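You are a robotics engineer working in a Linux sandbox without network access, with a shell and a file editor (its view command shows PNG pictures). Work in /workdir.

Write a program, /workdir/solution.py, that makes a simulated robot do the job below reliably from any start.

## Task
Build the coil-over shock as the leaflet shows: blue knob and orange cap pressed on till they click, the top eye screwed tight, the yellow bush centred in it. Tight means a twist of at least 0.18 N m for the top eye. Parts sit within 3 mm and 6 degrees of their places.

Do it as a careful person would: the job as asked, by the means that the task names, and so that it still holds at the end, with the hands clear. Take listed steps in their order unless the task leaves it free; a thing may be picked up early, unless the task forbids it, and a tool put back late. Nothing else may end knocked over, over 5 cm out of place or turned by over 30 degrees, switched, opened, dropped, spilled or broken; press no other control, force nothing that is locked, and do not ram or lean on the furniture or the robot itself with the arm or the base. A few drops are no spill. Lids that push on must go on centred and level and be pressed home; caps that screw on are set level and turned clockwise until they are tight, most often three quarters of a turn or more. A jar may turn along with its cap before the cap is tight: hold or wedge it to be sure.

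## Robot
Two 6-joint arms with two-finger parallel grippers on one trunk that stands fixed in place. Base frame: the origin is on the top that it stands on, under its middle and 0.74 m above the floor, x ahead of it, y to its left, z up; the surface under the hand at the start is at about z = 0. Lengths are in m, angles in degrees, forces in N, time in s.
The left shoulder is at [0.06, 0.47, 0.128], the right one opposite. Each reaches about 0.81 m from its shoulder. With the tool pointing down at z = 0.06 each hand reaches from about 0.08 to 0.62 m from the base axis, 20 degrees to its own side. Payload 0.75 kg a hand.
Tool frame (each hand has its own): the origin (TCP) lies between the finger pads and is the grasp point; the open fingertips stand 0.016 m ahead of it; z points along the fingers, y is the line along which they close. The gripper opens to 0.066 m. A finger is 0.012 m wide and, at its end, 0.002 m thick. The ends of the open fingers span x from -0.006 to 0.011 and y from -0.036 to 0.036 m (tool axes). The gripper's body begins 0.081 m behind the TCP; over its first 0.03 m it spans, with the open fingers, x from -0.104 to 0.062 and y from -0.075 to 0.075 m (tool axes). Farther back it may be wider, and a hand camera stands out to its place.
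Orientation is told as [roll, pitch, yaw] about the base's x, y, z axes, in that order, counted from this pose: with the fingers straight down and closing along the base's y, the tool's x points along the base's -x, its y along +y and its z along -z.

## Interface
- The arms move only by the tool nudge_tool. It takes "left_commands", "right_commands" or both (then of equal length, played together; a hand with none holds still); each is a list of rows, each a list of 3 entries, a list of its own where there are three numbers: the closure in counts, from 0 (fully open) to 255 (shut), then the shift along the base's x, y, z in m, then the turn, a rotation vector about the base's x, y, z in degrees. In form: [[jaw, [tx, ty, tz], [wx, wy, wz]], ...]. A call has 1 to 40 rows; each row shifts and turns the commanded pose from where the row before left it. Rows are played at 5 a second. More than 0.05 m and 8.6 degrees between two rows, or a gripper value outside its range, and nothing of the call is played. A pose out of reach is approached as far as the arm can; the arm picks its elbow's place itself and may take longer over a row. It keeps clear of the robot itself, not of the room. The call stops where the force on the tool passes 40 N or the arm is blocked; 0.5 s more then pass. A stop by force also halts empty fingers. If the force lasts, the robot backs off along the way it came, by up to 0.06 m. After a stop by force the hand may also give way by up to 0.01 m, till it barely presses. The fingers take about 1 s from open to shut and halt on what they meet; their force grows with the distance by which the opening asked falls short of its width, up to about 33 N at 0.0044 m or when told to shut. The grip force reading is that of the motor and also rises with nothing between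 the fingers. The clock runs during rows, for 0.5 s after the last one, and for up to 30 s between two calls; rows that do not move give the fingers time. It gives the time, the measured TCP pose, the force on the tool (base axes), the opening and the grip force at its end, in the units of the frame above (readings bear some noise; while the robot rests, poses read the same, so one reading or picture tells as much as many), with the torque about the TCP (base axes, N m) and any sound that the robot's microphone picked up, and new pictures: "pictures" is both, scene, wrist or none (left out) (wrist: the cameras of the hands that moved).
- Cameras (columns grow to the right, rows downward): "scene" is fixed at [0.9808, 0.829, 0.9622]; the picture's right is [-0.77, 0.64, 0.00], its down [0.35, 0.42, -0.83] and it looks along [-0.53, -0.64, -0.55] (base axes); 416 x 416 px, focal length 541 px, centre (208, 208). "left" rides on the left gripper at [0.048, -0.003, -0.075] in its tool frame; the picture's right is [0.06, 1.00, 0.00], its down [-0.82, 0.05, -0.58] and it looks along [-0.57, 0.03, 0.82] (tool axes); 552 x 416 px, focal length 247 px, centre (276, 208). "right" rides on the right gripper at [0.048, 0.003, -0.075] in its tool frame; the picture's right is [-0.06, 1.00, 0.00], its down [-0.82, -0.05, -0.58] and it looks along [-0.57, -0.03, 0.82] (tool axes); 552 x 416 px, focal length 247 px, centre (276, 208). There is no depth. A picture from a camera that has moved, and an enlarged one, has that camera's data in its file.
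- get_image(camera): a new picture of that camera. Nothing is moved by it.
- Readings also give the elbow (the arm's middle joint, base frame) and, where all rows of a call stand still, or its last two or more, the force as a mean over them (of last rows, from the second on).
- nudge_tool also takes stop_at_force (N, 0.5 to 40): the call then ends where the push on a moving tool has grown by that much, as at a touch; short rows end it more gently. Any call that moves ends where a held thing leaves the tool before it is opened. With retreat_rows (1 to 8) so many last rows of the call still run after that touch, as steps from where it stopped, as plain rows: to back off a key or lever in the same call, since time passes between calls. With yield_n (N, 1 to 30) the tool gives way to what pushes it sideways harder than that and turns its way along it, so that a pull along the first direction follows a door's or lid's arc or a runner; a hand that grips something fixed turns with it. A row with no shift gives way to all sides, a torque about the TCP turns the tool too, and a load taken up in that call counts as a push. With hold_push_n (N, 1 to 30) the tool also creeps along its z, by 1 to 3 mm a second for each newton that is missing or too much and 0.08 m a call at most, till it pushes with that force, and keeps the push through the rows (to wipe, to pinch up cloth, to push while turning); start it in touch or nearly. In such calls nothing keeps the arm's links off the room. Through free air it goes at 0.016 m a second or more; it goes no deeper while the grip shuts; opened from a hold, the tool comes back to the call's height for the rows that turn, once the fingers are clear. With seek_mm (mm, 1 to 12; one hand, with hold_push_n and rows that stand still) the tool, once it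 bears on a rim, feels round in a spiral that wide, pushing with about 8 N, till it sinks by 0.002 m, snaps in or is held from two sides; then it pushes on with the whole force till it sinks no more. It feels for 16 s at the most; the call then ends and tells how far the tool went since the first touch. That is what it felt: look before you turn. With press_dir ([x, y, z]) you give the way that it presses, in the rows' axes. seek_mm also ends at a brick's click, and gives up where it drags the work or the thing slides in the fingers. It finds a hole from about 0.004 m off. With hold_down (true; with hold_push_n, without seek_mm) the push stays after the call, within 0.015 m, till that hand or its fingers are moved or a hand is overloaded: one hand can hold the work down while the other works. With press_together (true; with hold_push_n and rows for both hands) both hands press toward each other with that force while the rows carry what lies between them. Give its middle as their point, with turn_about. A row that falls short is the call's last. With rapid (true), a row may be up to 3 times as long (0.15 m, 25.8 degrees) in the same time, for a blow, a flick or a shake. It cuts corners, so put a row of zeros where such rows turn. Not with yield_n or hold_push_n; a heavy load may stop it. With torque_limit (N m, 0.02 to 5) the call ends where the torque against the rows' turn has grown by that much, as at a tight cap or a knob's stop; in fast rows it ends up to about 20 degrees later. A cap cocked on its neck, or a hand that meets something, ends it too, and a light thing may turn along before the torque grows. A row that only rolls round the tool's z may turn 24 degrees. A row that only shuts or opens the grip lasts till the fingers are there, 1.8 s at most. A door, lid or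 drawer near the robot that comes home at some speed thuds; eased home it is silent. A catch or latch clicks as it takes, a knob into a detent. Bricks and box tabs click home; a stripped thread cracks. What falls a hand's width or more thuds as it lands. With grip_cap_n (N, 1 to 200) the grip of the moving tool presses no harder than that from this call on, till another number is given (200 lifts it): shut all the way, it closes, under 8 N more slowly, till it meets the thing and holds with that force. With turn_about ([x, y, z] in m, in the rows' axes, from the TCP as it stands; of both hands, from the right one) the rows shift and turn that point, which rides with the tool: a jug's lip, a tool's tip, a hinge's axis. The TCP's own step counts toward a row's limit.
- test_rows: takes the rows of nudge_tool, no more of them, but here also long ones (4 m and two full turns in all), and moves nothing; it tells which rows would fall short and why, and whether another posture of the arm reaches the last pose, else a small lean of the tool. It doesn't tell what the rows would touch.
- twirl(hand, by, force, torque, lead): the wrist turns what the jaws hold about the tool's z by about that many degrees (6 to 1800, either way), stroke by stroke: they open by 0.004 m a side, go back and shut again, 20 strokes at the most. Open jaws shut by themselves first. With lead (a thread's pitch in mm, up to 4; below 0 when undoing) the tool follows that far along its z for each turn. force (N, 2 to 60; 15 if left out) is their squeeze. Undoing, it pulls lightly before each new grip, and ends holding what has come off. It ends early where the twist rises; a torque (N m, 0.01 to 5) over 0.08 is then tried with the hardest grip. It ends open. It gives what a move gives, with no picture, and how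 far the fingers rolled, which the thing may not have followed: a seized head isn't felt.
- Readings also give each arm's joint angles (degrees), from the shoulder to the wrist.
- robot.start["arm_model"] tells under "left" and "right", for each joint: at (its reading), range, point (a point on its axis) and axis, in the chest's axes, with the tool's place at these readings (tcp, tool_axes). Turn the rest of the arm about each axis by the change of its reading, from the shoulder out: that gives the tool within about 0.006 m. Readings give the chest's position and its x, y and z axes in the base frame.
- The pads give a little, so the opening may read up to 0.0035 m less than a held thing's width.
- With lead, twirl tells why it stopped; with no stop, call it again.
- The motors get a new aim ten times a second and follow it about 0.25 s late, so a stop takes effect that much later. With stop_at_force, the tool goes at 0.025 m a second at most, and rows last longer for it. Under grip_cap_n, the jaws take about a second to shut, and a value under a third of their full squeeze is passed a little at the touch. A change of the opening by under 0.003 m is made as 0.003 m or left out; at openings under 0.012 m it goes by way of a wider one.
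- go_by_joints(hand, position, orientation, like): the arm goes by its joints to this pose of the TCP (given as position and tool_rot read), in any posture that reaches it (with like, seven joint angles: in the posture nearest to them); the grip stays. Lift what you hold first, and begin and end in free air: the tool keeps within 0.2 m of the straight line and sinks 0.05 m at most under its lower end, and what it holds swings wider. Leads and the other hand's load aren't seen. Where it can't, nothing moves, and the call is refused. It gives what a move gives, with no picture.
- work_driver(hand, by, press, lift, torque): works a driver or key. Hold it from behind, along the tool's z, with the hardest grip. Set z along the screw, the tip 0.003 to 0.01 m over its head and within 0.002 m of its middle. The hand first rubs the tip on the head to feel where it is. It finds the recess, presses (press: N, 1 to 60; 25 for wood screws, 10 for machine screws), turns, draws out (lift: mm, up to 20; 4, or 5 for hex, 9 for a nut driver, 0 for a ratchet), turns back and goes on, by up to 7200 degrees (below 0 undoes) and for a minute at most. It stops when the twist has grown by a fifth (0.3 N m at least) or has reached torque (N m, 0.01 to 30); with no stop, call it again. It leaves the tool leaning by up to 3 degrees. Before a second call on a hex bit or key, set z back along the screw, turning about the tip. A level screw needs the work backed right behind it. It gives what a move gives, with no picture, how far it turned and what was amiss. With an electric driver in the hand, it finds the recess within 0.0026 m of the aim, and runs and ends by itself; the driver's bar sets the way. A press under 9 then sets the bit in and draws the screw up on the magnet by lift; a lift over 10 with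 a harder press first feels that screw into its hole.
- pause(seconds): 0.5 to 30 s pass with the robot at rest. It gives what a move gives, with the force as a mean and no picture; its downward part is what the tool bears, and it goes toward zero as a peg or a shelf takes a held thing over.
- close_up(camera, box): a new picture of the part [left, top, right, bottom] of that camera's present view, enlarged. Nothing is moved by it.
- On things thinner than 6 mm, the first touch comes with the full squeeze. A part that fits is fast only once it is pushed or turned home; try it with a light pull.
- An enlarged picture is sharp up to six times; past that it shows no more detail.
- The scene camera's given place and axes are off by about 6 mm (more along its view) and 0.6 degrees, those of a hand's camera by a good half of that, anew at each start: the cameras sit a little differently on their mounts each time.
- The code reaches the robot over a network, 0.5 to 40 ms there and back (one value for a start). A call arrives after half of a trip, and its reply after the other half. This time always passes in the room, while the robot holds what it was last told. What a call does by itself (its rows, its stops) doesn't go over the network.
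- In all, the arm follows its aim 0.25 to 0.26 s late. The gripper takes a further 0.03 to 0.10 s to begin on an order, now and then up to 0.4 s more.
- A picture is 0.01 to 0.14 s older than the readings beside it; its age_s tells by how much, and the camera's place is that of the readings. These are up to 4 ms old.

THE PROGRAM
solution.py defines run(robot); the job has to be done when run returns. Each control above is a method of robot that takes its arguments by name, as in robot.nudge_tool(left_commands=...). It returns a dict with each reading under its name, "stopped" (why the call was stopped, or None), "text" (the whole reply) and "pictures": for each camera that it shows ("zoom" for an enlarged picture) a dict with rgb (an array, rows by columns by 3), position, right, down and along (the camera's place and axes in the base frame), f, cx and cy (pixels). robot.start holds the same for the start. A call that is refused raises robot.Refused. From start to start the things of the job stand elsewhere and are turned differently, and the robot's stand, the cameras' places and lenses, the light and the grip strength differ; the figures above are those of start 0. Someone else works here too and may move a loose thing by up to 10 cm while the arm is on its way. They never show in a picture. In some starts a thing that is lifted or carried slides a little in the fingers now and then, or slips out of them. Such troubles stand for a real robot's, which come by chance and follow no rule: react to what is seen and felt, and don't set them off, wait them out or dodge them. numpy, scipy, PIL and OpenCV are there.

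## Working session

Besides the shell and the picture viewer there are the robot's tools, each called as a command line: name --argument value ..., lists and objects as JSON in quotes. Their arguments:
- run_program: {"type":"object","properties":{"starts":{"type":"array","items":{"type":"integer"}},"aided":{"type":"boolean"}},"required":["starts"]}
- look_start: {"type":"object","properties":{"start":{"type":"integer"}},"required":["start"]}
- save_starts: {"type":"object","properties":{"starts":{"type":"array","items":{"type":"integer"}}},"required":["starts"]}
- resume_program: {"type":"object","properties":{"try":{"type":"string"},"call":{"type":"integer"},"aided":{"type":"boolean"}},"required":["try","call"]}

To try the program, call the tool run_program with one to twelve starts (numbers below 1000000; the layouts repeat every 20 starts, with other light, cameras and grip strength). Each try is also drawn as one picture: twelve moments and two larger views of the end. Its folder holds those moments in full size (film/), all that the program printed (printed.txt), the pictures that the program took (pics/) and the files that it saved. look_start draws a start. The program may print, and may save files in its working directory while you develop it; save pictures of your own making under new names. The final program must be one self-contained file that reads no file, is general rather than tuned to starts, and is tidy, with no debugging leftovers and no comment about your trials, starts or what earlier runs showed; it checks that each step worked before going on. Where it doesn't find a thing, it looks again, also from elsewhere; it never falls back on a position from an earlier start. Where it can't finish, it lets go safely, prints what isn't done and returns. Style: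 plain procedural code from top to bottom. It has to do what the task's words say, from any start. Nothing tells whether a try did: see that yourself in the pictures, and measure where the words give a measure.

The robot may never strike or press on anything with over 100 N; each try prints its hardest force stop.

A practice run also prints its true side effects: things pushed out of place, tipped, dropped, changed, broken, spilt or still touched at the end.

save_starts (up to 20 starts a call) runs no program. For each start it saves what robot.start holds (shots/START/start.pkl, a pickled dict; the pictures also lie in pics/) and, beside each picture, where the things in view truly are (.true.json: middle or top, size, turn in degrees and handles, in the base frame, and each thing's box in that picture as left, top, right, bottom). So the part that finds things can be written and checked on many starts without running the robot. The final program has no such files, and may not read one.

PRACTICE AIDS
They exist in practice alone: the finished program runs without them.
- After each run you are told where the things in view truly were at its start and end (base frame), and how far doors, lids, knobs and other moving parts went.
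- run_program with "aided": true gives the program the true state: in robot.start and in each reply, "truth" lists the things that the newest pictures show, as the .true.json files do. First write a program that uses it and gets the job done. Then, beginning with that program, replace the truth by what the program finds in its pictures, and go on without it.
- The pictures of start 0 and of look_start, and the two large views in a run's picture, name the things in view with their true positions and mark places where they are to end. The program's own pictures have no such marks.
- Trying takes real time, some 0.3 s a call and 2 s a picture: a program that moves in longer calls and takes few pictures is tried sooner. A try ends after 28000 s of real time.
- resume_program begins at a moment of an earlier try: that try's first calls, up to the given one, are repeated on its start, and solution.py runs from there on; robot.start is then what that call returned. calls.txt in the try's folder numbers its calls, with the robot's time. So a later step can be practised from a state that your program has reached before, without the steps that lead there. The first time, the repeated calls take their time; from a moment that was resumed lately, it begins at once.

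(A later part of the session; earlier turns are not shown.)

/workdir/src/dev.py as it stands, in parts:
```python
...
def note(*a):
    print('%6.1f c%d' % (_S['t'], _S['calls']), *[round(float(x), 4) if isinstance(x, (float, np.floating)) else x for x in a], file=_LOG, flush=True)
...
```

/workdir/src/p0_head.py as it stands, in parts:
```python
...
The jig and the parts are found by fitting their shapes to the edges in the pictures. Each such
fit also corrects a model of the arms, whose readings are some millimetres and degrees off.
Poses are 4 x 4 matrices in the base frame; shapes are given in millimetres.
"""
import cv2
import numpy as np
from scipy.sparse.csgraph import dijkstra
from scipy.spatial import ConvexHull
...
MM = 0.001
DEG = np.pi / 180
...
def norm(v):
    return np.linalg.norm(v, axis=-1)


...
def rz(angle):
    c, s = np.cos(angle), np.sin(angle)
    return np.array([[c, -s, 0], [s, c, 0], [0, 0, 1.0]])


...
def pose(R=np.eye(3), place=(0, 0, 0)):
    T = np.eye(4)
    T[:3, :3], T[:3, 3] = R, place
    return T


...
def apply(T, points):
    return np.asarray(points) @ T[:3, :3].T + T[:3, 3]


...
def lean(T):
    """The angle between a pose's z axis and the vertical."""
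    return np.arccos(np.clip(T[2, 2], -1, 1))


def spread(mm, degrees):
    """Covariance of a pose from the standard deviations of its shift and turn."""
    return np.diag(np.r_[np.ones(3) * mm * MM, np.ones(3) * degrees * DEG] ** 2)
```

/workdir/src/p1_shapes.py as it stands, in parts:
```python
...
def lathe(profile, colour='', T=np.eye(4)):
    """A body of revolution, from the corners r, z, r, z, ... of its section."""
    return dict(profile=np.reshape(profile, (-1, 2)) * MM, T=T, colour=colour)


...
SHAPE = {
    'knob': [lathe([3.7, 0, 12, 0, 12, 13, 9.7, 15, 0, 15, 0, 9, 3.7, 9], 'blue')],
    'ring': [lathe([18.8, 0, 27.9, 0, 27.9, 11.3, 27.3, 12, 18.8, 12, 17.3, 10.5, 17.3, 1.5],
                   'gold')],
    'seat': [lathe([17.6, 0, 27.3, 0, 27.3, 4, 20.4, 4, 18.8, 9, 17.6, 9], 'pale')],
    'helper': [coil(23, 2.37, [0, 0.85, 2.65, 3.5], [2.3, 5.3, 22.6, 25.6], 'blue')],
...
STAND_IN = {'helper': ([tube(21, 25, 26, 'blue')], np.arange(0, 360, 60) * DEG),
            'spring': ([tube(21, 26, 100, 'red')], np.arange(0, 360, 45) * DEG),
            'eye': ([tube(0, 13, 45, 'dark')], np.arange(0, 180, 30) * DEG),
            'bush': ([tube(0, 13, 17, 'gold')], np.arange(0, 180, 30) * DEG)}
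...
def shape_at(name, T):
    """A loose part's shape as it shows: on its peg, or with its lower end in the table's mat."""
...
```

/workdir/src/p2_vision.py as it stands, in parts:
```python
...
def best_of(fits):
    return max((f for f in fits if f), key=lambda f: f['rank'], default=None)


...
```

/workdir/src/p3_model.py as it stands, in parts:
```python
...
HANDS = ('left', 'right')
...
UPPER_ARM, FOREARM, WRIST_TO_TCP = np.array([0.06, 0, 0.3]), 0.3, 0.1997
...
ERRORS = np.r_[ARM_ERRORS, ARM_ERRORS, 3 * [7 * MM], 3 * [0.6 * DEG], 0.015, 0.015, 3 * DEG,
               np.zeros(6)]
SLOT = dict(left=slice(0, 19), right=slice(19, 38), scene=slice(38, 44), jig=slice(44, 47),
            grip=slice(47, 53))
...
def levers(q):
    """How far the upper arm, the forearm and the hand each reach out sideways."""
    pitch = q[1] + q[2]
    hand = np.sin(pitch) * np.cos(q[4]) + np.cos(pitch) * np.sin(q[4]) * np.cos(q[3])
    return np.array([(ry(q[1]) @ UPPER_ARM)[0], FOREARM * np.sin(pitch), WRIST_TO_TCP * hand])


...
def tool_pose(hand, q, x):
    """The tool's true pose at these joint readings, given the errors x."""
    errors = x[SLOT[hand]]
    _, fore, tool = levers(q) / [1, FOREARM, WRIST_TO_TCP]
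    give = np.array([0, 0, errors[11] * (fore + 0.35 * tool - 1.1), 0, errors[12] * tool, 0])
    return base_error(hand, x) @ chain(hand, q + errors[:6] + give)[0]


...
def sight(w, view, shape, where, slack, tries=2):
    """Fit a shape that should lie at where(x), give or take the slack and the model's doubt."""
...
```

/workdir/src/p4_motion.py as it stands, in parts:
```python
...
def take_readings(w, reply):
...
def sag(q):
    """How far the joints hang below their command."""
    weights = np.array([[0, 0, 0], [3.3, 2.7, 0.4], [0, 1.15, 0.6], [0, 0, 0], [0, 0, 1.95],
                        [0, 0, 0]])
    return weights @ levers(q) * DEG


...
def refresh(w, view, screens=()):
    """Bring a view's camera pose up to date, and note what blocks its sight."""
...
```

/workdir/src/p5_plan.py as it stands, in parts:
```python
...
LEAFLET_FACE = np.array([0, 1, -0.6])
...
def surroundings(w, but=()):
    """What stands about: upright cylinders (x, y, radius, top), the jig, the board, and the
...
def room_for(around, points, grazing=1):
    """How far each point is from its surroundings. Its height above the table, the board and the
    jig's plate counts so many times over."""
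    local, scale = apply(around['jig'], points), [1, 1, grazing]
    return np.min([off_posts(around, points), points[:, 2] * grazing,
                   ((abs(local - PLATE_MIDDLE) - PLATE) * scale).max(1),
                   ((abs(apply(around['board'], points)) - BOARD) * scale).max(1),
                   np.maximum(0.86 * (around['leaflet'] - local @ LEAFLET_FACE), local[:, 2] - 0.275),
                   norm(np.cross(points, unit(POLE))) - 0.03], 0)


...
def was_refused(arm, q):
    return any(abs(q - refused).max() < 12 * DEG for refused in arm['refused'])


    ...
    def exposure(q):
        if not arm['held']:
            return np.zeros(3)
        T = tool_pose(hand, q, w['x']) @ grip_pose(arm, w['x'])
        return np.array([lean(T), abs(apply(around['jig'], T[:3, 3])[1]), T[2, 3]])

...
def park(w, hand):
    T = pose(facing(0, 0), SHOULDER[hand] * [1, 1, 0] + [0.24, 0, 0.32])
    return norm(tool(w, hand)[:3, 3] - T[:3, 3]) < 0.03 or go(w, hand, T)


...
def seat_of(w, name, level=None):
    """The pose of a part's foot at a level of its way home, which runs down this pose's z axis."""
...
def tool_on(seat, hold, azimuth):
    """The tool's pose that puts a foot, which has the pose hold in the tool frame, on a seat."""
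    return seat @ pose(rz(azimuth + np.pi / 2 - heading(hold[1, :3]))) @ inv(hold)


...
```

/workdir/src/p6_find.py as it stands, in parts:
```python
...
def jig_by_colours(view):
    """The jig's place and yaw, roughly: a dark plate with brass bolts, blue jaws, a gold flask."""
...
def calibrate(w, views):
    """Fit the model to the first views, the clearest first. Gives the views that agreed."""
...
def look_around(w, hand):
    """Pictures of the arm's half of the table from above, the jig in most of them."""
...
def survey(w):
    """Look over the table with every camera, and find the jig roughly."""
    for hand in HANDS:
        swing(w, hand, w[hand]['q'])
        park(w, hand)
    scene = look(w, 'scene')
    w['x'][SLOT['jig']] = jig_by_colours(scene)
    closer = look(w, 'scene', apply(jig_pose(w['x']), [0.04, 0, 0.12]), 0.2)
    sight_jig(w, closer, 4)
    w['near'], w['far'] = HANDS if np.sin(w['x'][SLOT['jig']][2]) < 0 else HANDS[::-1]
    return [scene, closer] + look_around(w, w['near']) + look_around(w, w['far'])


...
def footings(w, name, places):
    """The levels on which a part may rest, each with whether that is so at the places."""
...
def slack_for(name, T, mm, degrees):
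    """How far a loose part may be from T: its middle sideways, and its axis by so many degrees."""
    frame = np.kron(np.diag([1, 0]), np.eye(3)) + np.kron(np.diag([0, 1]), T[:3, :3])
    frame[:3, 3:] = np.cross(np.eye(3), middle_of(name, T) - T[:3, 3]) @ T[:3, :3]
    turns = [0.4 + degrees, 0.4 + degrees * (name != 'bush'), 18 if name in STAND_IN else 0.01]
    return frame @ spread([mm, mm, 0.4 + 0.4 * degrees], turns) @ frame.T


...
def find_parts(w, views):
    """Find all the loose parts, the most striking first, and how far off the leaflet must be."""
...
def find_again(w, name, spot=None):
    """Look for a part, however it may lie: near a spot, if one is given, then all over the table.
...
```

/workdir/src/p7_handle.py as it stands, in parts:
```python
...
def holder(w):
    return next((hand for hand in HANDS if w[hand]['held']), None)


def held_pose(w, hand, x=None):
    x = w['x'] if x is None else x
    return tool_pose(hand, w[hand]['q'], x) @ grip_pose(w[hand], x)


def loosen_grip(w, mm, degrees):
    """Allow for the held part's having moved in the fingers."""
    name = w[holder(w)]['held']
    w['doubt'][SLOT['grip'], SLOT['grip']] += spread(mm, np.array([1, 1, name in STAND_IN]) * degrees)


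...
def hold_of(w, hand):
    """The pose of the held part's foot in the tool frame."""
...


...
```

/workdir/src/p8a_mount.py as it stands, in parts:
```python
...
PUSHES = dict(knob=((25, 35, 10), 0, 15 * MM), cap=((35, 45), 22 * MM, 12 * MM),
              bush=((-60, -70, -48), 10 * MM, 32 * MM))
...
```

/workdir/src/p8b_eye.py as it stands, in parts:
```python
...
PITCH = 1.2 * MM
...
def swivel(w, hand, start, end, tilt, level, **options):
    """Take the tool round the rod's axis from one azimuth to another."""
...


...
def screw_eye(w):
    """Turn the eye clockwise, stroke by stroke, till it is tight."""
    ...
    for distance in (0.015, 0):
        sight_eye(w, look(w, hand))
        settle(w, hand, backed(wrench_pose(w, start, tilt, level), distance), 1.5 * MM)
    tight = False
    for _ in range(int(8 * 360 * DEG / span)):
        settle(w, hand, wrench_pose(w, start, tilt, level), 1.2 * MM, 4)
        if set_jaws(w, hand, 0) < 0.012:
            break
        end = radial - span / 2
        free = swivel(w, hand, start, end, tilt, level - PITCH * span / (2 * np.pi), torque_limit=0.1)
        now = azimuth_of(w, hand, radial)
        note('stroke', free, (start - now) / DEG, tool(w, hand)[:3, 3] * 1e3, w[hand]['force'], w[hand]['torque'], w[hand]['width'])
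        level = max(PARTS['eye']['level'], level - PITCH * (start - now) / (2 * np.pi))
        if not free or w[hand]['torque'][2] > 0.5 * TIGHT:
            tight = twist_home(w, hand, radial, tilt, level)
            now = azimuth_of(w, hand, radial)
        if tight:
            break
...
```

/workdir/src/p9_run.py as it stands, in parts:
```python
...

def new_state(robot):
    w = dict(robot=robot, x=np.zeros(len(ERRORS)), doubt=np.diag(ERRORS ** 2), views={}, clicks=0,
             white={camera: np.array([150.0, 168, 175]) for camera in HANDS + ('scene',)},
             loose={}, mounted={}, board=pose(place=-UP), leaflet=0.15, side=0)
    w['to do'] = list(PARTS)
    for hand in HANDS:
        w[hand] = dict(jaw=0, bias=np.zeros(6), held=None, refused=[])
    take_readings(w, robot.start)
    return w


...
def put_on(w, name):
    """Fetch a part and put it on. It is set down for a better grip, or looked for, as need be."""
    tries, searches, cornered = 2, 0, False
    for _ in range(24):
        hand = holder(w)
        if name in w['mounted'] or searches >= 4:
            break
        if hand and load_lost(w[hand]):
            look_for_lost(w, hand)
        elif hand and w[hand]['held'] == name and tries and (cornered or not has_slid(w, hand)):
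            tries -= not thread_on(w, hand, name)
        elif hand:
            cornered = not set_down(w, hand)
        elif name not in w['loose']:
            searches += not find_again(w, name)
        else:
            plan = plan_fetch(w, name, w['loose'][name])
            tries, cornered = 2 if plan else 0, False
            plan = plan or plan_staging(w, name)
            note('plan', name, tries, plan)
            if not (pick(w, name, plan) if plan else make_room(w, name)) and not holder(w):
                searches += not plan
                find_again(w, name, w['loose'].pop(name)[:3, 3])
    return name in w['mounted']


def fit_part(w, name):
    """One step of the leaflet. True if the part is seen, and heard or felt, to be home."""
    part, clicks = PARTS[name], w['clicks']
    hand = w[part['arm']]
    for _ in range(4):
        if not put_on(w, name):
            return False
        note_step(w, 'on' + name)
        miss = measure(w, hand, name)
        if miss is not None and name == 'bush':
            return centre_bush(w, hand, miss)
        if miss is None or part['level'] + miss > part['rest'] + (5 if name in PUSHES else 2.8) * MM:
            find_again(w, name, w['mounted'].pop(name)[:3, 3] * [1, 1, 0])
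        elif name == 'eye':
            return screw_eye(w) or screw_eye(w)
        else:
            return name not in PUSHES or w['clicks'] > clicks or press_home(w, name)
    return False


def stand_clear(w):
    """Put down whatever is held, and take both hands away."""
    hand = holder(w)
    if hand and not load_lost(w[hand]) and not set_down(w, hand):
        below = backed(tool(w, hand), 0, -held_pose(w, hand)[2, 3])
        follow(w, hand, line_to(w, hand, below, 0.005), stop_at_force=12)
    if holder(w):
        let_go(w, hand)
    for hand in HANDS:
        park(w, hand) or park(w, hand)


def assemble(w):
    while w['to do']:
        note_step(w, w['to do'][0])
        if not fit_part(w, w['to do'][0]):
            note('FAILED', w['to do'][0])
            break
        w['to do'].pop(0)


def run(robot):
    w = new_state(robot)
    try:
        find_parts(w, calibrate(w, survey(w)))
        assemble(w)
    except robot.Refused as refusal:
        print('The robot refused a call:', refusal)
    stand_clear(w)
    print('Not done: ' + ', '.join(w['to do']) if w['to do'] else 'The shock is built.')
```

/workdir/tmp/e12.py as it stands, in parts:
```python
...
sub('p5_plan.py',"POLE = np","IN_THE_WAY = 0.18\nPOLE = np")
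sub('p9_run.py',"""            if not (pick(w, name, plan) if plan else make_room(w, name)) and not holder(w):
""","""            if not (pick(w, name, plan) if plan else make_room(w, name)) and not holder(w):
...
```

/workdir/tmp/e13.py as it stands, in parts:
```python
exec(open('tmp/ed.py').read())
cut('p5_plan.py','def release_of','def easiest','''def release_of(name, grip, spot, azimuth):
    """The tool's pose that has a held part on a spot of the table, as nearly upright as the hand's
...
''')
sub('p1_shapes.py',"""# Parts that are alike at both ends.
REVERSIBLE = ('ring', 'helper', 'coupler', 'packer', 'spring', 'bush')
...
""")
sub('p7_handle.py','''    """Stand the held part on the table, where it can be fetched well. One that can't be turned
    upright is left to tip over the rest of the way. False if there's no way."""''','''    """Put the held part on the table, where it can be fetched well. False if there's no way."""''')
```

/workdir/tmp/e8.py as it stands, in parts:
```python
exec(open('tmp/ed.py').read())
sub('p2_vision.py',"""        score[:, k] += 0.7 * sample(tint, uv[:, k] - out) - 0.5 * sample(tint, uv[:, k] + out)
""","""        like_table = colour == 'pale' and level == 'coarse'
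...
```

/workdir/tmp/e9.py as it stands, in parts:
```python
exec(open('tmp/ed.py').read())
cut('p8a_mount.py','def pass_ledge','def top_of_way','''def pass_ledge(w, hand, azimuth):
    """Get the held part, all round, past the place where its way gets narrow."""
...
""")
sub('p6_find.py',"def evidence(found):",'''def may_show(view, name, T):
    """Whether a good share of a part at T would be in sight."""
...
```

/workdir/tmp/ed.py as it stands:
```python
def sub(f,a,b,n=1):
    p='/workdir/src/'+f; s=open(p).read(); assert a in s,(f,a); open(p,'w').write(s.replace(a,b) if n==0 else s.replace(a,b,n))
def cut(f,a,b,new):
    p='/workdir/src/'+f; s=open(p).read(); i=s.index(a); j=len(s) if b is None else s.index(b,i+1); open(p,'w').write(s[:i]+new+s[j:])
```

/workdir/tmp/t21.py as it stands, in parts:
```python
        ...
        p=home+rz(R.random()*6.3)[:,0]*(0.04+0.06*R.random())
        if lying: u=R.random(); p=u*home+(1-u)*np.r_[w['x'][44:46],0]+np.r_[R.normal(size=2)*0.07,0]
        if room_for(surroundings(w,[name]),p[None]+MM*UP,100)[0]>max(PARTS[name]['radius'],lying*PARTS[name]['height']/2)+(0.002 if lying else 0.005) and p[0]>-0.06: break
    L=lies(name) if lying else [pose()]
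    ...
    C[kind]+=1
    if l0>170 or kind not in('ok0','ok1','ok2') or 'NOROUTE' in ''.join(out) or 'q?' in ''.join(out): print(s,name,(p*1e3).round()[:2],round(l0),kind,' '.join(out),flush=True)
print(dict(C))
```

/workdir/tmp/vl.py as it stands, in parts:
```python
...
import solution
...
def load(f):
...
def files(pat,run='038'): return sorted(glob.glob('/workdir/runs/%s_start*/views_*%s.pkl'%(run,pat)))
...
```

```bash
cd /workdir; sed -n '118,124p' runs/043_start81/calls.txt | cut -c1-120; cat > tmp/r81.py <<'EOF'
d,_,_=_pickle.load(open('/workdir/runs/043_start81/views_0121_close_ring.pkl','rb'))
w.update(d); take_readings(w,w['robot'].start)
find_again(w,'ring',np.array([0.38,0.32,0]))
note('fit', fit_part(w,'ring')); stand_clear(w)
EOF
echo "/workdir/runs/043_start81/state_heldring_97.pkl /workdir/tmp/r81.py" > resume.txt; python3 build.py
```

```text
118 155.8 s go_by_joints
119 155.8 s close_up
120 157.1 s go_by_joints
121 157.1 s close_up
122 163.6 s nudge_tool
123 164.8 s go_by_joints
124 164.8 s close_up
2343 lines; long: 
```

resume_program --try "043_start81" --call 121

```text
start 81: the program ran to its end; ended at 293 s after 103 calls; force stops 0; side effects: none; picture: runs/044_start81/film.png
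truly, at the start (base frame, m): preload ring middle [0.023, 0.236, 0.006], turned -74.0 degrees; thrust seat middle [0.288, -0.255, 0.027], turned -94.0 degrees; helper spring middle [0.103, 0.076, 0.014], turned -70.0 degrees; spring coupler middle [0.036, -0.335, 0.009], turned -103.0 degrees; travel packer middle [0.213, -0.249, 0.025], turned -94.0 degrees; bump cone middle [0.177, 0.298, 0.015], turned -101.0 degrees; main spring middle [0.278, 0.146, 0.051], turned -129.0 degrees; top perch middle [0.161, 0.201, 0.007], turned -119.0 degrees; eye bush middle [0.216, -0.349, 0.032], turned -94.0 degrees; body cap middle [0.131, -0.217, 0.006], turned -110.0 degrees; top eye middle [0.296, -0.356, 0.046], turned -94.0 degrees; adjuster knob middle [0.022, 0.154, 0.008], turned -61.0 degrees; spring board middle [0.255, -0.302, 0.014], turned -94.0 degrees; leaflet middle [0.484, -0.042, 0.133], turned -85.0 degrees
truly, at the end (base frame, m): preload ring middle [0.17, -0.01, 0.088], turned 164.0 degrees; thrust seat middle [0.288, -0.255, 0.027], turned -94.0 degrees; helper spring middle [0.103, 0.076, 0.014], turned -70.0 degrees; spring coupler middle [0.036, -0.335, 0.009], turned -103.0 degrees; travel packer middle [0.213, -0.249, 0.025], turned -94.0 degrees; bump cone middle [0.177, 0.298, 0.015], turned -101.0 degrees; main spring middle [0.278, 0.148, 0.051], turned -129.0 degrees; top perch middle [0.161, 0.201, 0.007], turned -119.0 degrees; eye bush middle [0.216, -0.349, 0.032], turned -94.0 degrees; body cap middle [0.131, -0.217, 0.006], turned -110.0 degrees; top eye middle [0.296, -0.356, 0.046], turned -94.0 degrees; adjuster knob middle [0.17, -0.095, 0.13], turned -114.0 degrees; spring board middle [0.255, -0.302, 0.014], turned -94.0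 degrees
```

```bash
cd /workdir; rm -f resume.txt; for s in 80 82 83 84 85 86 87 88 89; do echo "== $s"; grep -E "REPLY|REFUSED|found again|set down|WIGGLE|FAILED|NO WAY" runs/043_start$s/log.txt | grep -v "click\|snap" | sed 's/np.float64//g; s/array//g; s/  */ /g' | cut -c1-130 | head -14; done; python3 tmp/ledge.py 043 | tail -n 16
```

```text
== 80
 79.4 c55 found again knob 1.5307 (([ 259.18, -181.95, 7.5 ]), (0.0))
 391.0 c344 WIGGLE
 734.8 c550 REPLY nudge_tool stopped in row 28 (right hand): the torque grew by the amount asked; the commanded pose is now the me
== 82
 69.6 c44 set down knob [0.03 0.18 0. ] 0.1745
 125.2 c88 found again knob 1.4591 (([-20.1 , 263. , 14.09]), (1.274207338420697))
 145.4 c103 set down knob [0.03 0.18 0. ] 0.0368
 233.2 c179 set down ring [0.03 0.15 0. ] 0.0855
 556.9 c472 REPLY nudge_tool left hand out of reach, approached as far as the arm can: row 1 (row 1: the arm would meet the robot'
 561.7 c475 set down cone [0.2 0.15 0. ] 0.3557
 902.9 c675 REPLY nudge_tool stopped in row 8 (left hand): the torque grew by the amount asked; the commanded pose is now the meas
 953.3 c725 WIGGLE
== 83
 222.1 c179 set down helper [0.28 0.15 0. ] 0.7076
 360.2 c299 WIGGLE
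 423.0 c353 WIGGLE
 451.0 c372 travel left [0.15 0.48 0.19] NO WAY
 451.0 c372 travel left [0.13 0.52 0.16] NO WAY
 455.9 c377 travel left [0.13 0.4 0.19] NO WAY
 455.9 c377 travel left [0.08 0.39 0.16] NO WAY
 468.8 c390 found again cone 1.4084 (([242.53, 383.3 , 15. ]), (0.0))
 796.9 c580 REPLY nudge_tool stopped in row 6 (left hand): the torque grew by the amount asked; the commanded pose is now the meas
 808.7 c590 REPLY nudge_tool stopped in row 3 (left hand): the torque grew by the amount asked; the commanded pose is now the meas
== 84
 70.0 c44 set down knob [ 0.28 -0.15 0. ] 0.3715
 326.0 c277 WIGGLE
 470.9 c411 WIGGLE
 792.3 c607 REPLY nudge_tool stopped in row 26 (right hand): the torque grew by the amount asked; the commanded pose is now the me
 845.2 c659 WIGGLE
== 85
 68.0 c41 set down knob [0.09 0.12 0. ] 0.0489
 295.8 c238 set down coupler [ 0.03 -0.12 0. ] 0.3779
 331.9 c267 REFUSED it found no way there; nothing moved [ 96.3 -27.75 131.3 0.88 27.67 7.36]
 848.7 c628 REPLY nudge_tool stopped in row 8 (right hand): the torque grew by the amount asked; the commanded pose is now the mea
== 86
 142.3 c111 WIGGLE
 151.8 c116 WIGGLE
 206.0 c157 WIGGLE
 464.3 c381 WIGGLE
 769.5 c538 REPLY nudge_tool stopped in row 13 (right hand): the torque grew by the amount asked; the commanded pose is now the me
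 823.2 c591 WIGGLE
== 87
 73.2 c46 set down knob [0.03 0.15 0. ] 0.2252
 372.8 c310 WIGGLE
 440.4 c369 WIGGLE
 493.8 c414 WIGGLE
 857.8 c631 REPLY nudge_tool stopped in row 12 (left hand): the torque grew by the amount asked; the commanded pose is now the mea
== 88
 66.3 c40 set down knob [ 0.06 -0.12 0. ] 0.1215
 156.3 c116 set down ring [0.28 0.18 0. ] 0.1395
 594.2 c506 WIGGLE
 778.7 c567 REPLY nudge_tool stopped in row 4 (left hand): the torque grew by the amount asked; the commanded pose is now the meas
== 89
 70.0 c43 set down knob [0.03 0.09 0. ] 0.3557
 308.2 c241 REFUSED it found no way there; nothing moved [-38.27 -23.04 112.19 -1.08 41.69 -0.64]
 755.6 c541 REPLY nudge_tool stopped in row 27 (right hand): the torque grew by the amount asked; the commanded pose is now the me
     cap n9 depth min/med 2.8 6.2 lean med/max 0.5 1.1 off med/max 0.4 1.3 tries>1: 0 max 1 wiggled 0
  packer n9 depth min/med 2.9 4.4 lean med/max 0.4 1.1 off med/max 0.7 1.8 tries>1: 0 max 1 wiggled 0
    cone n9 depth min/med 2.6 4.7 lean med/max 0.5 1.9 off med/max 0.5 1.6 tries>1: 1 max 2 wiggled 1
  spring n9 depth min/med 7.0 9.4 lean med/max 0.2 0.4 off med/max 1.0 1.4 tries>1: 0 max 1 wiggled 0
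   perch n9 depth min/med 8.4 10.1 lean med/max 0.3 0.5 off med/max 0.7 1.3 tries>1: 0 max 1 wiggled 0
     eye n9 depth min/med 2.5 3.4 lean med/max 0.2 1.0 off med/max 0.7 1.2 tries>1: 0 max 1 wiggled 1
    bush n9 depth min/med 3.4 3.9 lean med/max 0.6 2.0 off med/max 0.8 2.2 tries>1: 1 max 2 wiggled 3
043_start80 packer [241, 240, 'W', 215, 200, 192]
043_start83 cap [232, 'W', 209, 192, 174, 166]
043_start83 packer [241, 237, 'W', 210, 197, 191]
043_start84 coupler [148, 'W', 128, 122]
043_start86 ring [143, 128, 'W', 107, 91, 84]
043_start86 cone [243, 'W', 222, 205, 189, 184]
043_start87 cap [249, 'W', 221, 205, 190, 175, 170]
043_start87 packer [241, 231, 'W', 214, 200, 192]
043_start87 cone [246, 'W', 224, 207, 190, 185]
```

```bash
cd /workdir; for d in runs/043_start* runs/039_start*; do echo -n "$(basename $d) "; grep "measured bush" $d/log.txt | sed 's/.*measured bush//; s/  */ /g' | tr '\n' ' '; echo; done; ls runs/043_start86; cat runs/043_start86/printed.txt | tail -n 5 | cut -c1-300; awk '/STEP onbush/{f=1} f' runs/043_start86/log.txt | cut -c1-150 | tail -n 28
```

```text
043_start80  [13.36 14.04]  [1.57 2.53]  [1.15 1.75] 
043_start81 
043_start82  [ 9.92 11.28]  [-1.32 0.63] 
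043_start83  [12.63 12.12]  [1.94]  [1.8]  [1.84]  [1.59]  [1.55]  [1.5]  [1.75] 
043_start84  [15.84 15.98]  [-0.73] 
043_start85  [12.17 12.3 ]  [0.5 1.19] 
043_start86  [14.02]  [-1.13 -0.63] 
043_start87  [12.23 11.76]  [1.09 1.01] 
043_start88  [ 9.16 11.87]  [-1.96 0.92]  [0.37 2.25] 
043_start89  [ 9.64 10.79]  [-0.84 0.46] 
039_start21  [ 9.66 12.47]  [-0.66 1.72] 
039_start45  [ 9.63 10.28]  [0.6 1.69] 
039_start61  [ 9.7 11.68]  [-0.8 1.64] 
039_start63 
039_start64  [11.69 11.7 ]  [1.79 2.05]  [1.16 1.32] 
039_start67  [ 9.99 13.13]  [-1.13 1.57] 
039_start69  [ 9.21 12.12]  [-1.69 1.19] 
039_start71  [ 9.82 11.58]  [-1.97 0.12]  [0.78 1.67] 
039_start75  [10.56 12.64]  [-0.47 0.65] 
039_start76  [10.69 10.83]  [2.17 2.34]  [1.79 1.47]  [1.58 1.42]  [1.61 1.67]  [1.34 1.55] 
calls.txt
film
film.png
log.txt
pics
printed.txt
raw.txt
see
solution.py
state_bush_555.pkl
state_cap_251.pkl
state_cone_349.pkl
state_coupler_215.pkl
state_eye_456.pkl
state_heldbush_568.pkl
state_heldcap_264.pkl
state_heldcone_367.pkl
state_heldcoupler_230.pkl
state_heldeye_472.pkl
state_heldhelper_196.pkl
state_heldknob_41.pkl
state_heldpacker_329.pkl
state_heldperch_436.pkl
state_heldring_92.pkl
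state_heldseat_142.pkl
state_heldseat_161.pkl
state_heldspring_404.pkl
state_helper_178.pkl
state_knob_28.pkl
state_onbush_597.pkl
state_oncap_290.pkl
state_oncone_388.pkl
state_oncoupler_249.pkl
state_oneye_490.pkl
state_onhelper_213.pkl
state_onknob_55.pkl
state_onpacker_347.pkl
state_onperch_454.pkl
state_onring_122.pkl
state_onseat_176.pkl
state_onspring_423.pkl
state_packer_311.pkl
state_perch_425.pkl
state_ring_75.pkl
state_seat_124.pkl
state_spring_390.pkl
views_0028_survey.pkl
The shock is built.
 834.3 c597 ======== STEP onbush
 834.3 c599   see#288 scene mounted bush NO sc0.24 rk0.21 su27.2 n113 [ 18.2    2.29  -1.52 -45.95   7.24  -0.57]
 834.3 c599   see#289 left mounted bush OK sc0.79 rk1.33 su6.7 n112 [12.88 -0.68 -0.21 -1.48  7.33 -0.81]
 834.3 c599 measured bush [14.02]
 834.3 c599 push plans [(np.float64(0.12), 'left'), (np.float64(0.19), 'left'), (np.float64(0.34), 'left'), (np.float64(0.66), 'right'), (np.float64(0
 837.1 c600 route 0 [12, 20, 30] 2
 837.1 c600 travel left [ 0.19 -0.08  0.27] (3, array([-55.39,  22.43,  91.21,  69.47, -69.08,  26.04]))
 842.2 c604   see#290 left jig NO
 842.2 c604   see#291 left eye OK sc0.67 rk1.14 su2.7 n31 [-0.01 -0.63 -1.02  0.08 -0.12 -0.19]
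 842.2 c604 eye at 244.9081 -1.9926
 848.3 c610 settle 5 [ 0.8  -0.18  0.98 -0.24  0.33  0.27] [ 0.06  0.12 -0.17  0.   -0.13  0.  ]
 851.6 c611 pushed 0 -0.2676 2.1869 [ 5.9 -9.4 -1.8]
 853.9 c615   see#292 scene mounted bush OK sc0.76 rk1.32 su0.1 n106 [-1.19  0.17  0.07 -2.46  0.49 -0.5 ]
 853.9 c615   see#293 left mounted bush OK sc0.76 rk1.25 su0.1 n38 [-0.43 -0.05  0.22  1.22 -1.24  0.33]
 853.9 c615 measured bush [-1.13 -0.63]
 853.9 c615 route 0 [12, 20, 30] 2
 853.9 c615 travel left [0.3  0.47 0.32] (4, array([  2.73, -19.85,  92.68,  -5.59, 107.63,  -3.16]))
```

```bash
cd /workdir; python3 - <<'EOF'
s=open('tmp/t21.py').read()
s=s.replace("R.normal(size=2)*0.07","R.normal(size=2)*0.1")
s=s.replace("room_for(surroundings(w,[name]),p[None]","room_for(dict(surroundings(w,[name]),leaflet=0.215 if abs(p[1]-w['x'][45])<0.23 else 1),p[None]")
s=s.replace("and p[0]>-0.06","and 0.5>p[0]>-0.06 and abs(p[1])<0.45")
s=s.replace("if l0>170 or kind not in('ok0','ok1','ok2')","if kind not in('ok0','ok1','ok2','ok3')")
s=s.replace("print(s,name,(p*1e3).round()[:2],","print(s,name,(p*1e3).round()[:2],'jig',(w['x'][44:46]*1e3).round(),")
open('tmp/t25.py','w').write(s)
EOF
(timeout 560 python3 tmp/t25.py 1 480 l > tmp/o0.txt 2>&1 & timeout 560 python3 tmp/t25.py 2 480 l > tmp/o1.txt 2>&1; wait); cat tmp/o0.txt tmp/o1.txt | cut -c1-150
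```

```text
14 packer [  4. -74.] jig [150. -70.] 90 ok2 sprr25>0/ pacr-29>0/(NOROUTE) <3s>
15 helper [20. 79.] jig [160.   0.] 90 dead stuck on None
9 cap [255.  28.] jig [170. -30.] 180 ok2 capl-29>89/<L25> capr-29>0/(NOROUTE) 
16 coupler [ 32. -75.] jig [130. -80.] 90 dead sprr25>0/ stuck on None
18 packer [ 31. -67.] jig [160.  40.] 90 ok1 pacr-29>0/(NOROUTE) 
18 knob [ 79. -19.] jig [160.  40.] 90 dead capr25>0/ stuck on None
15 cone [70. 22.] jig [160.   0.] 90 dead stuck on None
16 knob [  14. -185.] jig [130. -80.] 0 ok0 (NOROUTE)
19 knob [ 84. -34.] jig [160. -10.] 90 dead capr25>0/ stuck on None
{'ok1': 166, 'ok2': 15, 'ok0': 25, 'dead': 5}
18 knob [72. 26.] jig [160.  40.] 90 dead hell25>0/ stuck on None
15 packer [-58. -66.] jig [160.   0.] 90 ok1 pacr-29>0(NOROUTE)/ 
9 eye [82. 43.] jig [170. -30.] 90 dead stuck on None
7 helper [ 49. -82.] jig [150.  30.] 90 ok1 helr40>0/(NOROUTE) 
19 eye [ 126. -355.] jig [160. -10.] 90 dead busr25>0/ stuck on None
19 cone [ 61. 342.] jig [160. -10.] 90 dead stuck on None
2 seat [190. 163.] jig [140.  50.] 180 dead sprl25>0/ seal50>80/ seal50>80/<L15> seal50>80/ seal50>80/<L15><n7>
10 spring [  -8. -231.] jig [130. -90.] 90 ok1 sprr-59>0(NOROUTE)/<L15><n7> 
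12 coupler [ 83. -34.] jig [170. -10.] 90 ok1 coul-90>39<3s>/(NOROUTE) 
{'ok1': 145, 'ok0': 21, 'ok2': 12, 'dead': 5, 'ok3': 1}
```

```bash
cd /workdir; cat > tmp/e1.py <<'EOF'
exec(open('tmp/ed.py').read())
sub('p6_find.py','''    w['near'], w['far'] = HANDS if np.sin(w['x'][SLOT['jig']][2]) < 0 else HANDS[::-1]
    return [scene, closer] + look_around(w, w['near']) + look_around(w, w['far'])
''','''    return [scene, closer] + look_around(w, 'left') + look_around(w, 'right')


def find_jig(w):
    """Find the jig, and tell the arm at its post's end from the one at its far end. Where the views
    don't agree, each in turn is searched for it anew. Gives the views that agreed, if enough did."""
    views = survey(w)
    for view in views[2:]:
        agreed = calibrate(w, views)
        note('agreed', len(agreed), len(views), w['x'][SLOT['jig']])
        if len(agreed) > len(views) / 2:
            w['near'], w['far'] = HANDS if np.sin(w['x'][SLOT['jig']][2]) < 0 else HANDS[::-1]
            return agreed
        w['x'], w['doubt'] = np.zeros(len(ERRORS)), np.diag(ERRORS ** 2)
        w['x'][SLOT['jig']] = jig_by_colours(refresh(w, view))
    return []
''')
sub('p9_run.py','''        find_parts(w, calibrate(w, survey(w)))
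        assemble(w)
    except robot.Refused as refusal:
        print('The robot refused a call:', refusal)
''','''        views = find_jig(w)
        if views:
            find_parts(w, views)
            assemble(w)
    except (robot.Refused, ValueError) as trouble:
        print('Had to stop:', trouble)
''')
sub('dev.py',"find_parts(w, calibrate(w, survey(w)))","find_parts(w, find_jig(w))")
EOF
python3 tmp/e1.py; python3 build.py; python3 -c "import numpy as np; print(np.__version__, np.linalg.LinAlgError.__mro__)"; cat > tmp/t26.py <<'EOF'
exec(open('/workdir/tmp/vl.py').read())
solution.show=lambda *a:None
R=np.random.default_rng(0)
for f in sum((files('survey',r) for r in ('037','039','043')),[])[int(sys.argv[1])::2]:
    w,views,_,_=load(f); true=w['x'][44:47].copy(); n=len(views)
    if len(sys.argv)<3: print(n,end=' '); continue
    views.sort(key=lambda v:v['camera']!='scene')
    log=[]; solution.note=lambda *a:log.append(a[1]) if a[0]=='agreed' else None
    w['x'][:]=0; w['doubt']=np.diag(ERRORS**2); w['x'][44:47]=true+[*(rz(R.random()*6.3)[:2,0]*0.07),np.pi*R.integers(2)]
    solution.survey=lambda w:views
    t=time.time(); got=find_jig(w); print(f.split('/')[-2],n,log,len(got),((w['x'][44:47]-true)*[1e3,1e3,57]).round(1),'%ds'%(time.time()-t),flush=True)
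EOF
python3 tmp/t26.py 0; python3 tmp/t26.py 1; echo; (timeout 400 python3 tmp/t26.py 0 x > tmp/o0.txt 2>&1 & timeout 400 python3 tmp/t26.py 1 x > tmp/o1.txt 2>&1; wait); cat tmp/o0.txt tmp/o1.txt | cut -c1-150
```

```text
2359 lines; long: 
2.3.5 (<class 'numpy.linalg.LinAlgError'>, <class 'ValueError'>, <class 'Exception'>, <class 'BaseException'>, <class 'object'>)
11 11 11 11 11 11 12 11 11 12 11 11 12 12 11 12 11 12 12 12 
039_start21 11 [2, 11] 11 [-0.2  0.3 -0. ] 10s
039_start61 11 [11] 11 [1.9 0.3 0. ] 5s
039_start64 11 [11] 11 [ 1.5 -1.  -0.1] 5s
039_start69 11 [1, 11] 11 [0.1 0.6 0. ] 12s
039_start75 11 [3, 11] 11 [ 0.1 -0.2  0. ] 11s
043_start80 11 [2, 11] 11 [ 1.1  0.2 -0. ] 11s
043_start82 12 [12] 12 [ 1.6 -0.8 -0. ] 5s
043_start84 11 [1, 11] 11 [-0.3 -0.4  0. ] 11s
043_start86 11 [1, 11] 11 [0.2 0.1 0. ] 11s
043_start88 12 [12] 12 [-0.2 -2.3 -0.1] 5s
039_start45 11 [3, 11] 11 [-0.4  2.3  0.2] 11s
039_start63 11 [11] 11 [2.2 1.1 0.1] 5s
039_start67 12 [12] 12 [ 2.4 -0.6  0. ] 5s
039_start71 12 [2, 12] 12 [0.2 1.1 0.1] 12s
039_start76 11 [1, 11] 11 [ 0.7 -0.9  0. ] 11s
043_start81 12 [1, 12] 12 [0.2 0.4 0. ] 11s
043_start83 11 [11] 11 [ 1.5 -0.   0.1] 5s
043_start85 12 [1, 12] 12 [ 1.   0.5 -0. ] 12s
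043_start87 12 [4, 6, 12] 12 [-0.1 -0.1 -0. ] 17s
043_start89 12 [12] 12 [-0.4 -1.7 -0. ] 5s
```

```bash
cd /workdir; cat > tmp/e1.py <<'EOF'
exec(open('tmp/ed.py').read())
sub('p6_find.py',"len(agreed) > len(views) / 2","len(agreed) > 0.6 * len(views)")
EOF
python3 tmp/e1.py; cat build.py; python3 build.py final; awk 'length>100{print FILENAME":"FNR": "length}' solution.py; grep -n "note\|show(" solution.py; python3 -m pyflakes solution.py 2>&1 | head; wc solution.py
```

```text
import glob,re,sys
final='final' in sys.argv
parts=[open(f).read().rstrip('\n') for f in sorted(glob.glob('/workdir/src/p*.py'))]
s='\n\n\n'.join(parts)+'\n'
if final: s=re.sub(r'(?m)^\s*?( +)(note|note_\w+|show)\(.*\)\n','',s)
else: s+='\n\n'+open('/workdir/src/dev.py').read()
compile(s,'solution.py','exec')
open('/workdir/solution.py','w').write(s)
print(len(s.split('\n')),'lines; long:',[i+1 for i,l in enumerate(s.split('\n')) if len(l)>100][:20] if final else '')
import ast,builtins
tree=ast.parse(s); top={n.name for n in tree.body if isinstance(n,ast.FunctionDef)}
glob_=set(top)|{x.id for n in tree.body if not isinstance(n,ast.FunctionDef) for x in ast.walk(n) if isinstance(x,ast.Name) and isinstance(x.ctx,ast.Store)}|{(a.asname or a.name) for n in tree.body if isinstance(n,(ast.Import,ast.ImportFrom)) for a in n.names}|set(dir(builtins))
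used={x.id for x in ast.walk(tree) if isinstance(x,ast.Name) and isinstance(x.ctx,ast.Load)}
for f in tree.body:
    if isinstance(f,ast.FunctionDef):
        loc={x.id for x in ast.walk(f) if isinstance(x,ast.Name) and isinstance(x.ctx,ast.Store)}|{a.arg for a in ast.walk(f) if isinstance(a,ast.arg)}|{x.name for x in ast.walk(f) if isinstance(x,(ast.FunctionDef,ast.ExceptHandler)) and x is not f}
        called={x.func.id for x in ast.walk(f) if isinstance(x,ast.Call) and isinstance(x.func,ast.Name)}
        if loc&top&called: print('SHADOW',f.name,loc&top&called)
        und={x.id for x in ast.walk(f) if isinstance(x,ast.Name)}-loc-glob_
        if und: print('UNDEFINED',f.name,und)
if final: print('unused:',(glob_-set(dir(builtins)))-used)
2268 lines; long: [178, 566, 774, 988, 1069, 1315, 1385, 1485, 1581, 1630, 1664, 1800, 1859, 1946, 2148, 2229]
unused: set()
solution.py:178: 103
solution.py:566: 102
solution.py:774: 101
solution.py:988: 102
solution.py:1069: 101
solution.py:1315: 102
solution.py:1385: 101
solution.py:1485: 101
solution.py:1581: 101
solution.py:1630: 101
solution.py:1664: 102
solution.py:1800: 101
solution.py:1859: 101
solution.py:1946: 101
solution.py:2148: 102
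solution.py:2229: 101
913:    """Bring a view's camera pose up to date, and note what blocks its sight."""
1489:def may_show(view, name, T):
1505:    views = sorted((view for view in views if may_show(view, name, poses[0])),
1593:    fits = [sight_loose(w, view, name, [T], 2, 0) for view in views if may_show(view, name, T)]
1637:    """Look closely at what seems to be a part, and note how it lies. False if it is none."""
python3.13: No module named pyflakes
  2267  13520 100355 solution.py
```

```bash
cd /workdir; for n in 178 566 774 988 1069 1315 1385 1485 1581 1630 1664 1800 1859 1946 2148 2229; do sed -n "${n}p" solution.py; done; echo; grep -n "def look(" -A 18 src/p4_motion.py | head -5; grep -n "good = \|seen = \|offset = " src/p*.py | wc -l
```

```text
PEGGED = dict(seat=[lathe([0, 0, 27.3, 0, 27.3, 4, 20.4, 4, 18.8, 9, 17.6, 9, 17.6, 5, 0, 5], 'pale')])
    return dict(T=T, info=info, score=score, rank=rank, surprise=surprise, count=len(hits), tint=tint)
    return np.array([0.12, 0.42, 0.5, 0.1, 0.25, 0.1]) * DEG + [0, 0.47 * abs(sag(q)[1]), 0, 0, 0, 0]
                   np.maximum(0.86 * (around['leaflet'] - local @ LEAFLET_FACE), local[:, 2] - 0.275),
        return ((exposure(q) < limits).all() and (norm(q - ends[0]) < 0.4 or not was_refused(arm, q))
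    return found + [(SHAPE[w[hand]['held']], held_pose(w, hand)) for hand in HANDS if w[hand]['held']]
    don't agree, each in turn is searched for it anew. Gives the views that agreed, if enough did."""
    return best_of(sight(w, view, shape_at(name, T), lambda x: T, slack_for(name, T, mm, degrees), 1)
        for tilt, distance in ((-10, 0.2), (5, 0.2), (-25, 0.2), (20, 0.2), (-10, 0.3), (-40, 0.25)):
    flat = pose(place=[*middle[:2], max(level for level, here in footings(w, name, middle) if here)])
    w['doubt'][SLOT['grip'], SLOT['grip']] += spread(mm, np.array([1, 1, name in STAND_IN]) * degrees)
    return tool_on(seat_of(w, w[hand]['held'], level) @ pose(place=aside), hold_of(w, hand), azimuth)
        if offset[2, 3] + 0.6 * part['radius'] * lean(offset) < part['ledge'] - depth / 2 + 0.3 * MM:
    return np.average(heights, weights=weights * (abs(heights - heights[weights.argmax()]) < 4 * MM))
        free = swivel(w, hand, start, end, tilt, level - PITCH * span / (2 * np.pi), torque_limit=0.1)
        if miss is None or part['level'] + miss > part['rest'] + (5 if name in PUSHES else 2.8) * MM:

158:def look(w, camera, at=None, radius=0.05):
159-    """A new picture, enlarged about a point if one is given, with what is known to block it."""
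160-    picture = None
161-    if at is not None:
162-        whole = w['views'][camera]
17
```

```bash
cd /workdir; cat > tmp/e1.py <<'EOF'
exec(open('tmp/ed.py').read())
sub('p1_shapes.py',"""PEGGED = dict(seat=[lathe([0, 0, 27.3, 0, 27.3, 4, 20.4, 4, 18.8, 9, 17.6, 9, 17.6, 5, 0, 5], 'pale')])""",
"""PEGGED = dict(seat=[lathe([0, 0, 27.3, 0, 27.3, 4, 20.4, 4, 18.8, 9, 17.6, 9, 17.6, 5, 0, 5],
                          'pale')])""")
sub('p2_vision.py',"""    return dict(T=T, info=info, score=score, rank=rank, surprise=surprise, count=len(hits), tint=tint)""",
"""    return dict(T=T, info=info, score=score, rank=rank, surprise=surprise, count=len(hits),
                tint=tint)""")
sub('p4_motion.py',"""    return np.array([0.12, 0.42, 0.5, 0.1, 0.25, 0.1]) * DEG + [0, 0.47 * abs(sag(q)[1]), 0, 0, 0, 0]""",
"""    return np.array([0.12, 0.42 + 0.47 * abs(sag(q)[1]) / DEG, 0.5, 0.1, 0.25, 0.1]) * DEG""")
sub('p4_motion.py',"""    picture = None
    if at is not None:""","""    if at is not None:""")
sub('p3_model.py',"""    _, fore, tool = levers(q) / [1, FOREARM, WRIST_TO_TCP]
    give = np.array([0, 0, errors[11] * (fore + 0.35 * tool - 1.1), 0, errors[12] * tool, 0])""",
"""    _, fore, wrist = levers(q) / [1, FOREARM, WRIST_TO_TCP]
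    give = np.array([0, 0, errors[11] * (fore + 0.35 * wrist - 1.1), 0, errors[12] * wrist, 0])""")
sub('p5_plan.py',"""    local, scale = apply(around['jig'], points), [1, 1, grazing]
""","""    local, scale = apply(around['jig'], points), [1, 1, grazing]
    off_leaflet = 0.86 * (around['leaflet'] - local @ LEAFLET_FACE)
""")
sub('p5_plan.py',"""np.maximum(0.86 * (around['leaflet'] - local @ LEAFLET_FACE), local[:, 2] - 0.275),""","""np.maximum(off_leaflet, local[:, 2] - 0.275),""")
sub('p5_plan.py',"""        return ((exposure(q) < limits).all() and (norm(q - ends[0]) < 0.4 or not was_refused(arm, q))
""","""        return ((exposure(q) < limits).all()
                and (norm(q - ends[0]) < 0.4 or not was_refused(arm, q))
""")
sub('p6_find.py',"""    return found + [(SHAPE[w[hand]['held']], held_pose(w, hand)) for hand in HANDS if w[hand]['held']]""",
"""    hand = holder(w)
    return found + ([(SHAPE[w[hand]['held']], held_pose(w, hand))] if hand else [])""")
sub('p6_find.py','''    """Find the jig, and tell the arm at its post's end from the one at its far end. Where the views
    don't agree, each in turn is searched for it anew. Gives the views that agreed, if enough did."""''',
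'''    """Find the jig, and tell the arm at its post's end from the one at its far end. As long as the
    views don't agree, it is sought anew in the next of them. Gives the views that agree, if any."""''')
sub('p6_find.py',"""    return best_of(sight(w, view, shape_at(name, T), lambda x: T, slack_for(name, T, mm, degrees), 1)
                   for T in starts)""","""    return best_of(sight(w, view, shape_at(name, T), lambda x: T,
                         slack_for(name, T, mm, degrees), 1) for T in starts)""")
sub('p6_find.py',"""        for tilt, distance in ((-10, 0.2), (5, 0.2), (-25, 0.2), (20, 0.2), (-10, 0.3), (-40, 0.25)):""",
"""        for tilt, distance in zip((-10, 5, -25, 20, -10, -40), (0.2, 0.2, 0.2, 0.2, 0.3, 0.25)):""")
sub('p6_find.py',"""    flat = pose(place=[*middle[:2], max(level for level, here in footings(w, name, middle) if here)])
""","""    level = max(level for level, here in footings(w, name, middle) if here)
    flat = pose(place=[*middle[:2], level])
""")
sub('p7_handle.py',"""    name = w[holder(w)]['held']
    w['doubt'][SLOT['grip'], SLOT['grip']] += spread(mm, np.array([1, 1, name in STAND_IN]) * degrees)""",
"""    turns = np.array([1, 1, w[holder(w)]['held'] in STAND_IN]) * degrees
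    w['doubt'][SLOT['grip'], SLOT['grip']] += spread(mm, turns)""")
sub('p8a_mount.py',"""    return tool_on(seat_of(w, w[hand]['held'], level) @ pose(place=aside), hold_of(w, hand), azimuth)""",
"""    seat = seat_of(w, w[hand]['held'], level)
    return tool_on(seat @ pose(place=aside), hold_of(w, hand), azimuth)""")
sub('p8a_mount.py',"""        if offset[2, 3] + 0.6 * part['radius'] * lean(offset) < part['ledge'] - depth / 2 + 0.3 * MM:""",
"""        high_side = offset[2, 3] + 0.6 * part['radius'] * lean(offset)
        if high_side < part['ledge'] - depth / 2 + 0.3 * MM:""")
sub('p8a_mount.py',"""    return np.average(heights, weights=weights * (abs(heights - heights[weights.argmax()]) < 4 * MM))""",
"""    agreeing = abs(heights - heights[weights.argmax()]) < 4 * MM
    return np.average(heights, weights=weights * agreeing)""")
sub('p8b_eye.py',"""        end = radial - span / 2
        free = swivel(w, hand, start, end, tilt, level - PITCH * span / (2 * np.pi), torque_limit=0.1)""",
"""        end, sink = radial - span / 2, PITCH * span / (2 * np.pi)
        free = swivel(w, hand, start, end, tilt, level - sink, torque_limit=0.1)""")
sub('p9_run.py',"""    hand = w[part['arm']]
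    for _ in range(4):""","""    hand, leeway = w[part['arm']], (5 if name in PUSHES else 2.8) * MM
    for _ in range(4):""")
sub('p9_run.py',"""part['rest'] + (5 if name in PUSHES else 2.8) * MM:""","""part['rest'] + leeway:""")
sub('p9_run.py',"""            return screw_eye(w) or screw_eye(w)""","""            return any(screw_eye(w) for _ in range(2))""")
sub('p9_run.py',"""        park(w, hand) or park(w, hand)
""","""        if not park(w, hand):
            park(w, hand)
""")
sub('p9_run.py',"""def assemble(w):
""",'''def assemble(w):
    """Work through the leaflet, as far as each step succeeds."""
''')
sub('p9_run.py',"""def new_state(robot):
""",'''def new_state(robot):
    """What is known of the world: the errors x and their covariance (the doubt), the poses of the
    loose and the mounted parts, and each arm's readings, command and load."""
''')
sub('p0_head.py','''fit also corrects a model of the arms, whose readings are some millimetres and degrees off.
Poses are''','''fit also corrects a model of the arms, whose readings are some millimetres and degrees off.
Each part is fetched, lowered over the post and seen to be in place before the next is begun. The
knob and the cap are pressed till they click, the eye is turned till it is tight, and the bush is
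pushed till it is centred. A part that was moved or has slipped is looked for and fetched again.

Poses are''')
EOF
python3 tmp/e1.py; python3 build.py final; sed -n '/^def new_state/,$p' solution.py
```

```text
2284 lines; long: []
unused: set()
def new_state(robot):
    """What is known of the world: the errors x and their covariance (the doubt), the poses of the
    loose and the mounted parts, and each arm's readings, command and load."""
    w = dict(robot=robot, x=np.zeros(len(ERRORS)), doubt=np.diag(ERRORS ** 2), views={}, clicks=0,
             white={camera: np.array([150.0, 168, 175]) for camera in HANDS + ('scene',)},
             loose={}, mounted={}, board=pose(place=-UP), leaflet=0.15, side=0)
    w['to do'] = list(PARTS)
    for hand in HANDS:
        w[hand] = dict(jaw=0, bias=np.zeros(6), held=None, refused=[])
    take_readings(w, robot.start)
    return w


def look_for_lost(w, hand):
    """Find the part that has left the fingers: on its axis, if it was lost there, or elsewhere."""
    name = w[hand]['held']
    set_jaws(w, hand, opening_for(name))
    T = let_go(w, hand)
    if is_threaded(w, name, T):
        put_on_record(w, name, T)
        if measure(w, hand, name) is not None:
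            return
        del w['mounted'][name]
    find_again(w, name, T[:3, 3] * [1, 1, 0])


def put_on(w, name):
    """Fetch a part and put it on. It is set down for a better grip, or looked for, as need be."""
    tries, searches, cornered = 2, 0, False
    for _ in range(24):
        hand = holder(w)
        if name in w['mounted'] or searches >= 4:
            break
        if hand and load_lost(w[hand]):
            look_for_lost(w, hand)
        elif hand and w[hand]['held'] == name and tries and (cornered or not has_slid(w, hand)):
            tries -= not thread_on(w, hand, name)
        elif hand:
            cornered = not set_down(w, hand)
        elif name not in w['loose']:
            searches += not find_again(w, name)
        else:
            plan = plan_fetch(w, name, w['loose'][name])
            tries, cornered = 2 if plan else 0, False
            plan = plan or plan_staging(w, name)
            if not (pick(w, name, plan) if plan else make_room(w, name)) and not holder(w):
                searches += not plan
                find_again(w, name, w['loose'].pop(name)[:3, 3])
    return name in w['mounted']


def fit_part(w, name):
    """One step of the leaflet. True if the part is seen, and heard or felt, to be home."""
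    part, clicks = PARTS[name], w['clicks']
    hand, leeway = w[part['arm']], (5 if name in PUSHES else 2.8) * MM
    for _ in range(4):
        if not put_on(w, name):
            return False
        miss = measure(w, hand, name)
        if miss is not None and name == 'bush':
            return centre_bush(w, hand, miss)
        if miss is None or part['level'] + miss > part['rest'] + leeway:
            find_again(w, name, w['mounted'].pop(name)[:3, 3] * [1, 1, 0])
        elif name == 'eye':
            return any(screw_eye(w) for _ in range(2))
        else:
            return name not in PUSHES or w['clicks'] > clicks or press_home(w, name)
    return False


def stand_clear(w):
    """Put down whatever is held, and take both hands away."""
    hand = holder(w)
    if hand and not load_lost(w[hand]) and not set_down(w, hand):
        below = backed(tool(w, hand), 0, -held_pose(w, hand)[2, 3])
        follow(w, hand, line_to(w, hand, below, 0.005), stop_at_force=12)
    if holder(w):
        let_go(w, hand)
    for hand in HANDS:
        if not park(w, hand):
            park(w, hand)


def assemble(w):
    """Work through the leaflet, as far as each step succeeds."""
    while w['to do']:
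        if not fit_part(w, w['to do'][0]):
            break
        w['to do'].pop(0)


def run(robot):
    w = new_state(robot)
    try:
        views = find_jig(w)
        if views:
            find_parts(w, views)
            assemble(w)
    except (robot.Refused, ValueError) as trouble:
        print('Had to stop:', trouble)
    stand_clear(w)
    print('Not done: ' + ', '.join(w['to do']) if w['to do'] else 'The shock is built.')
```

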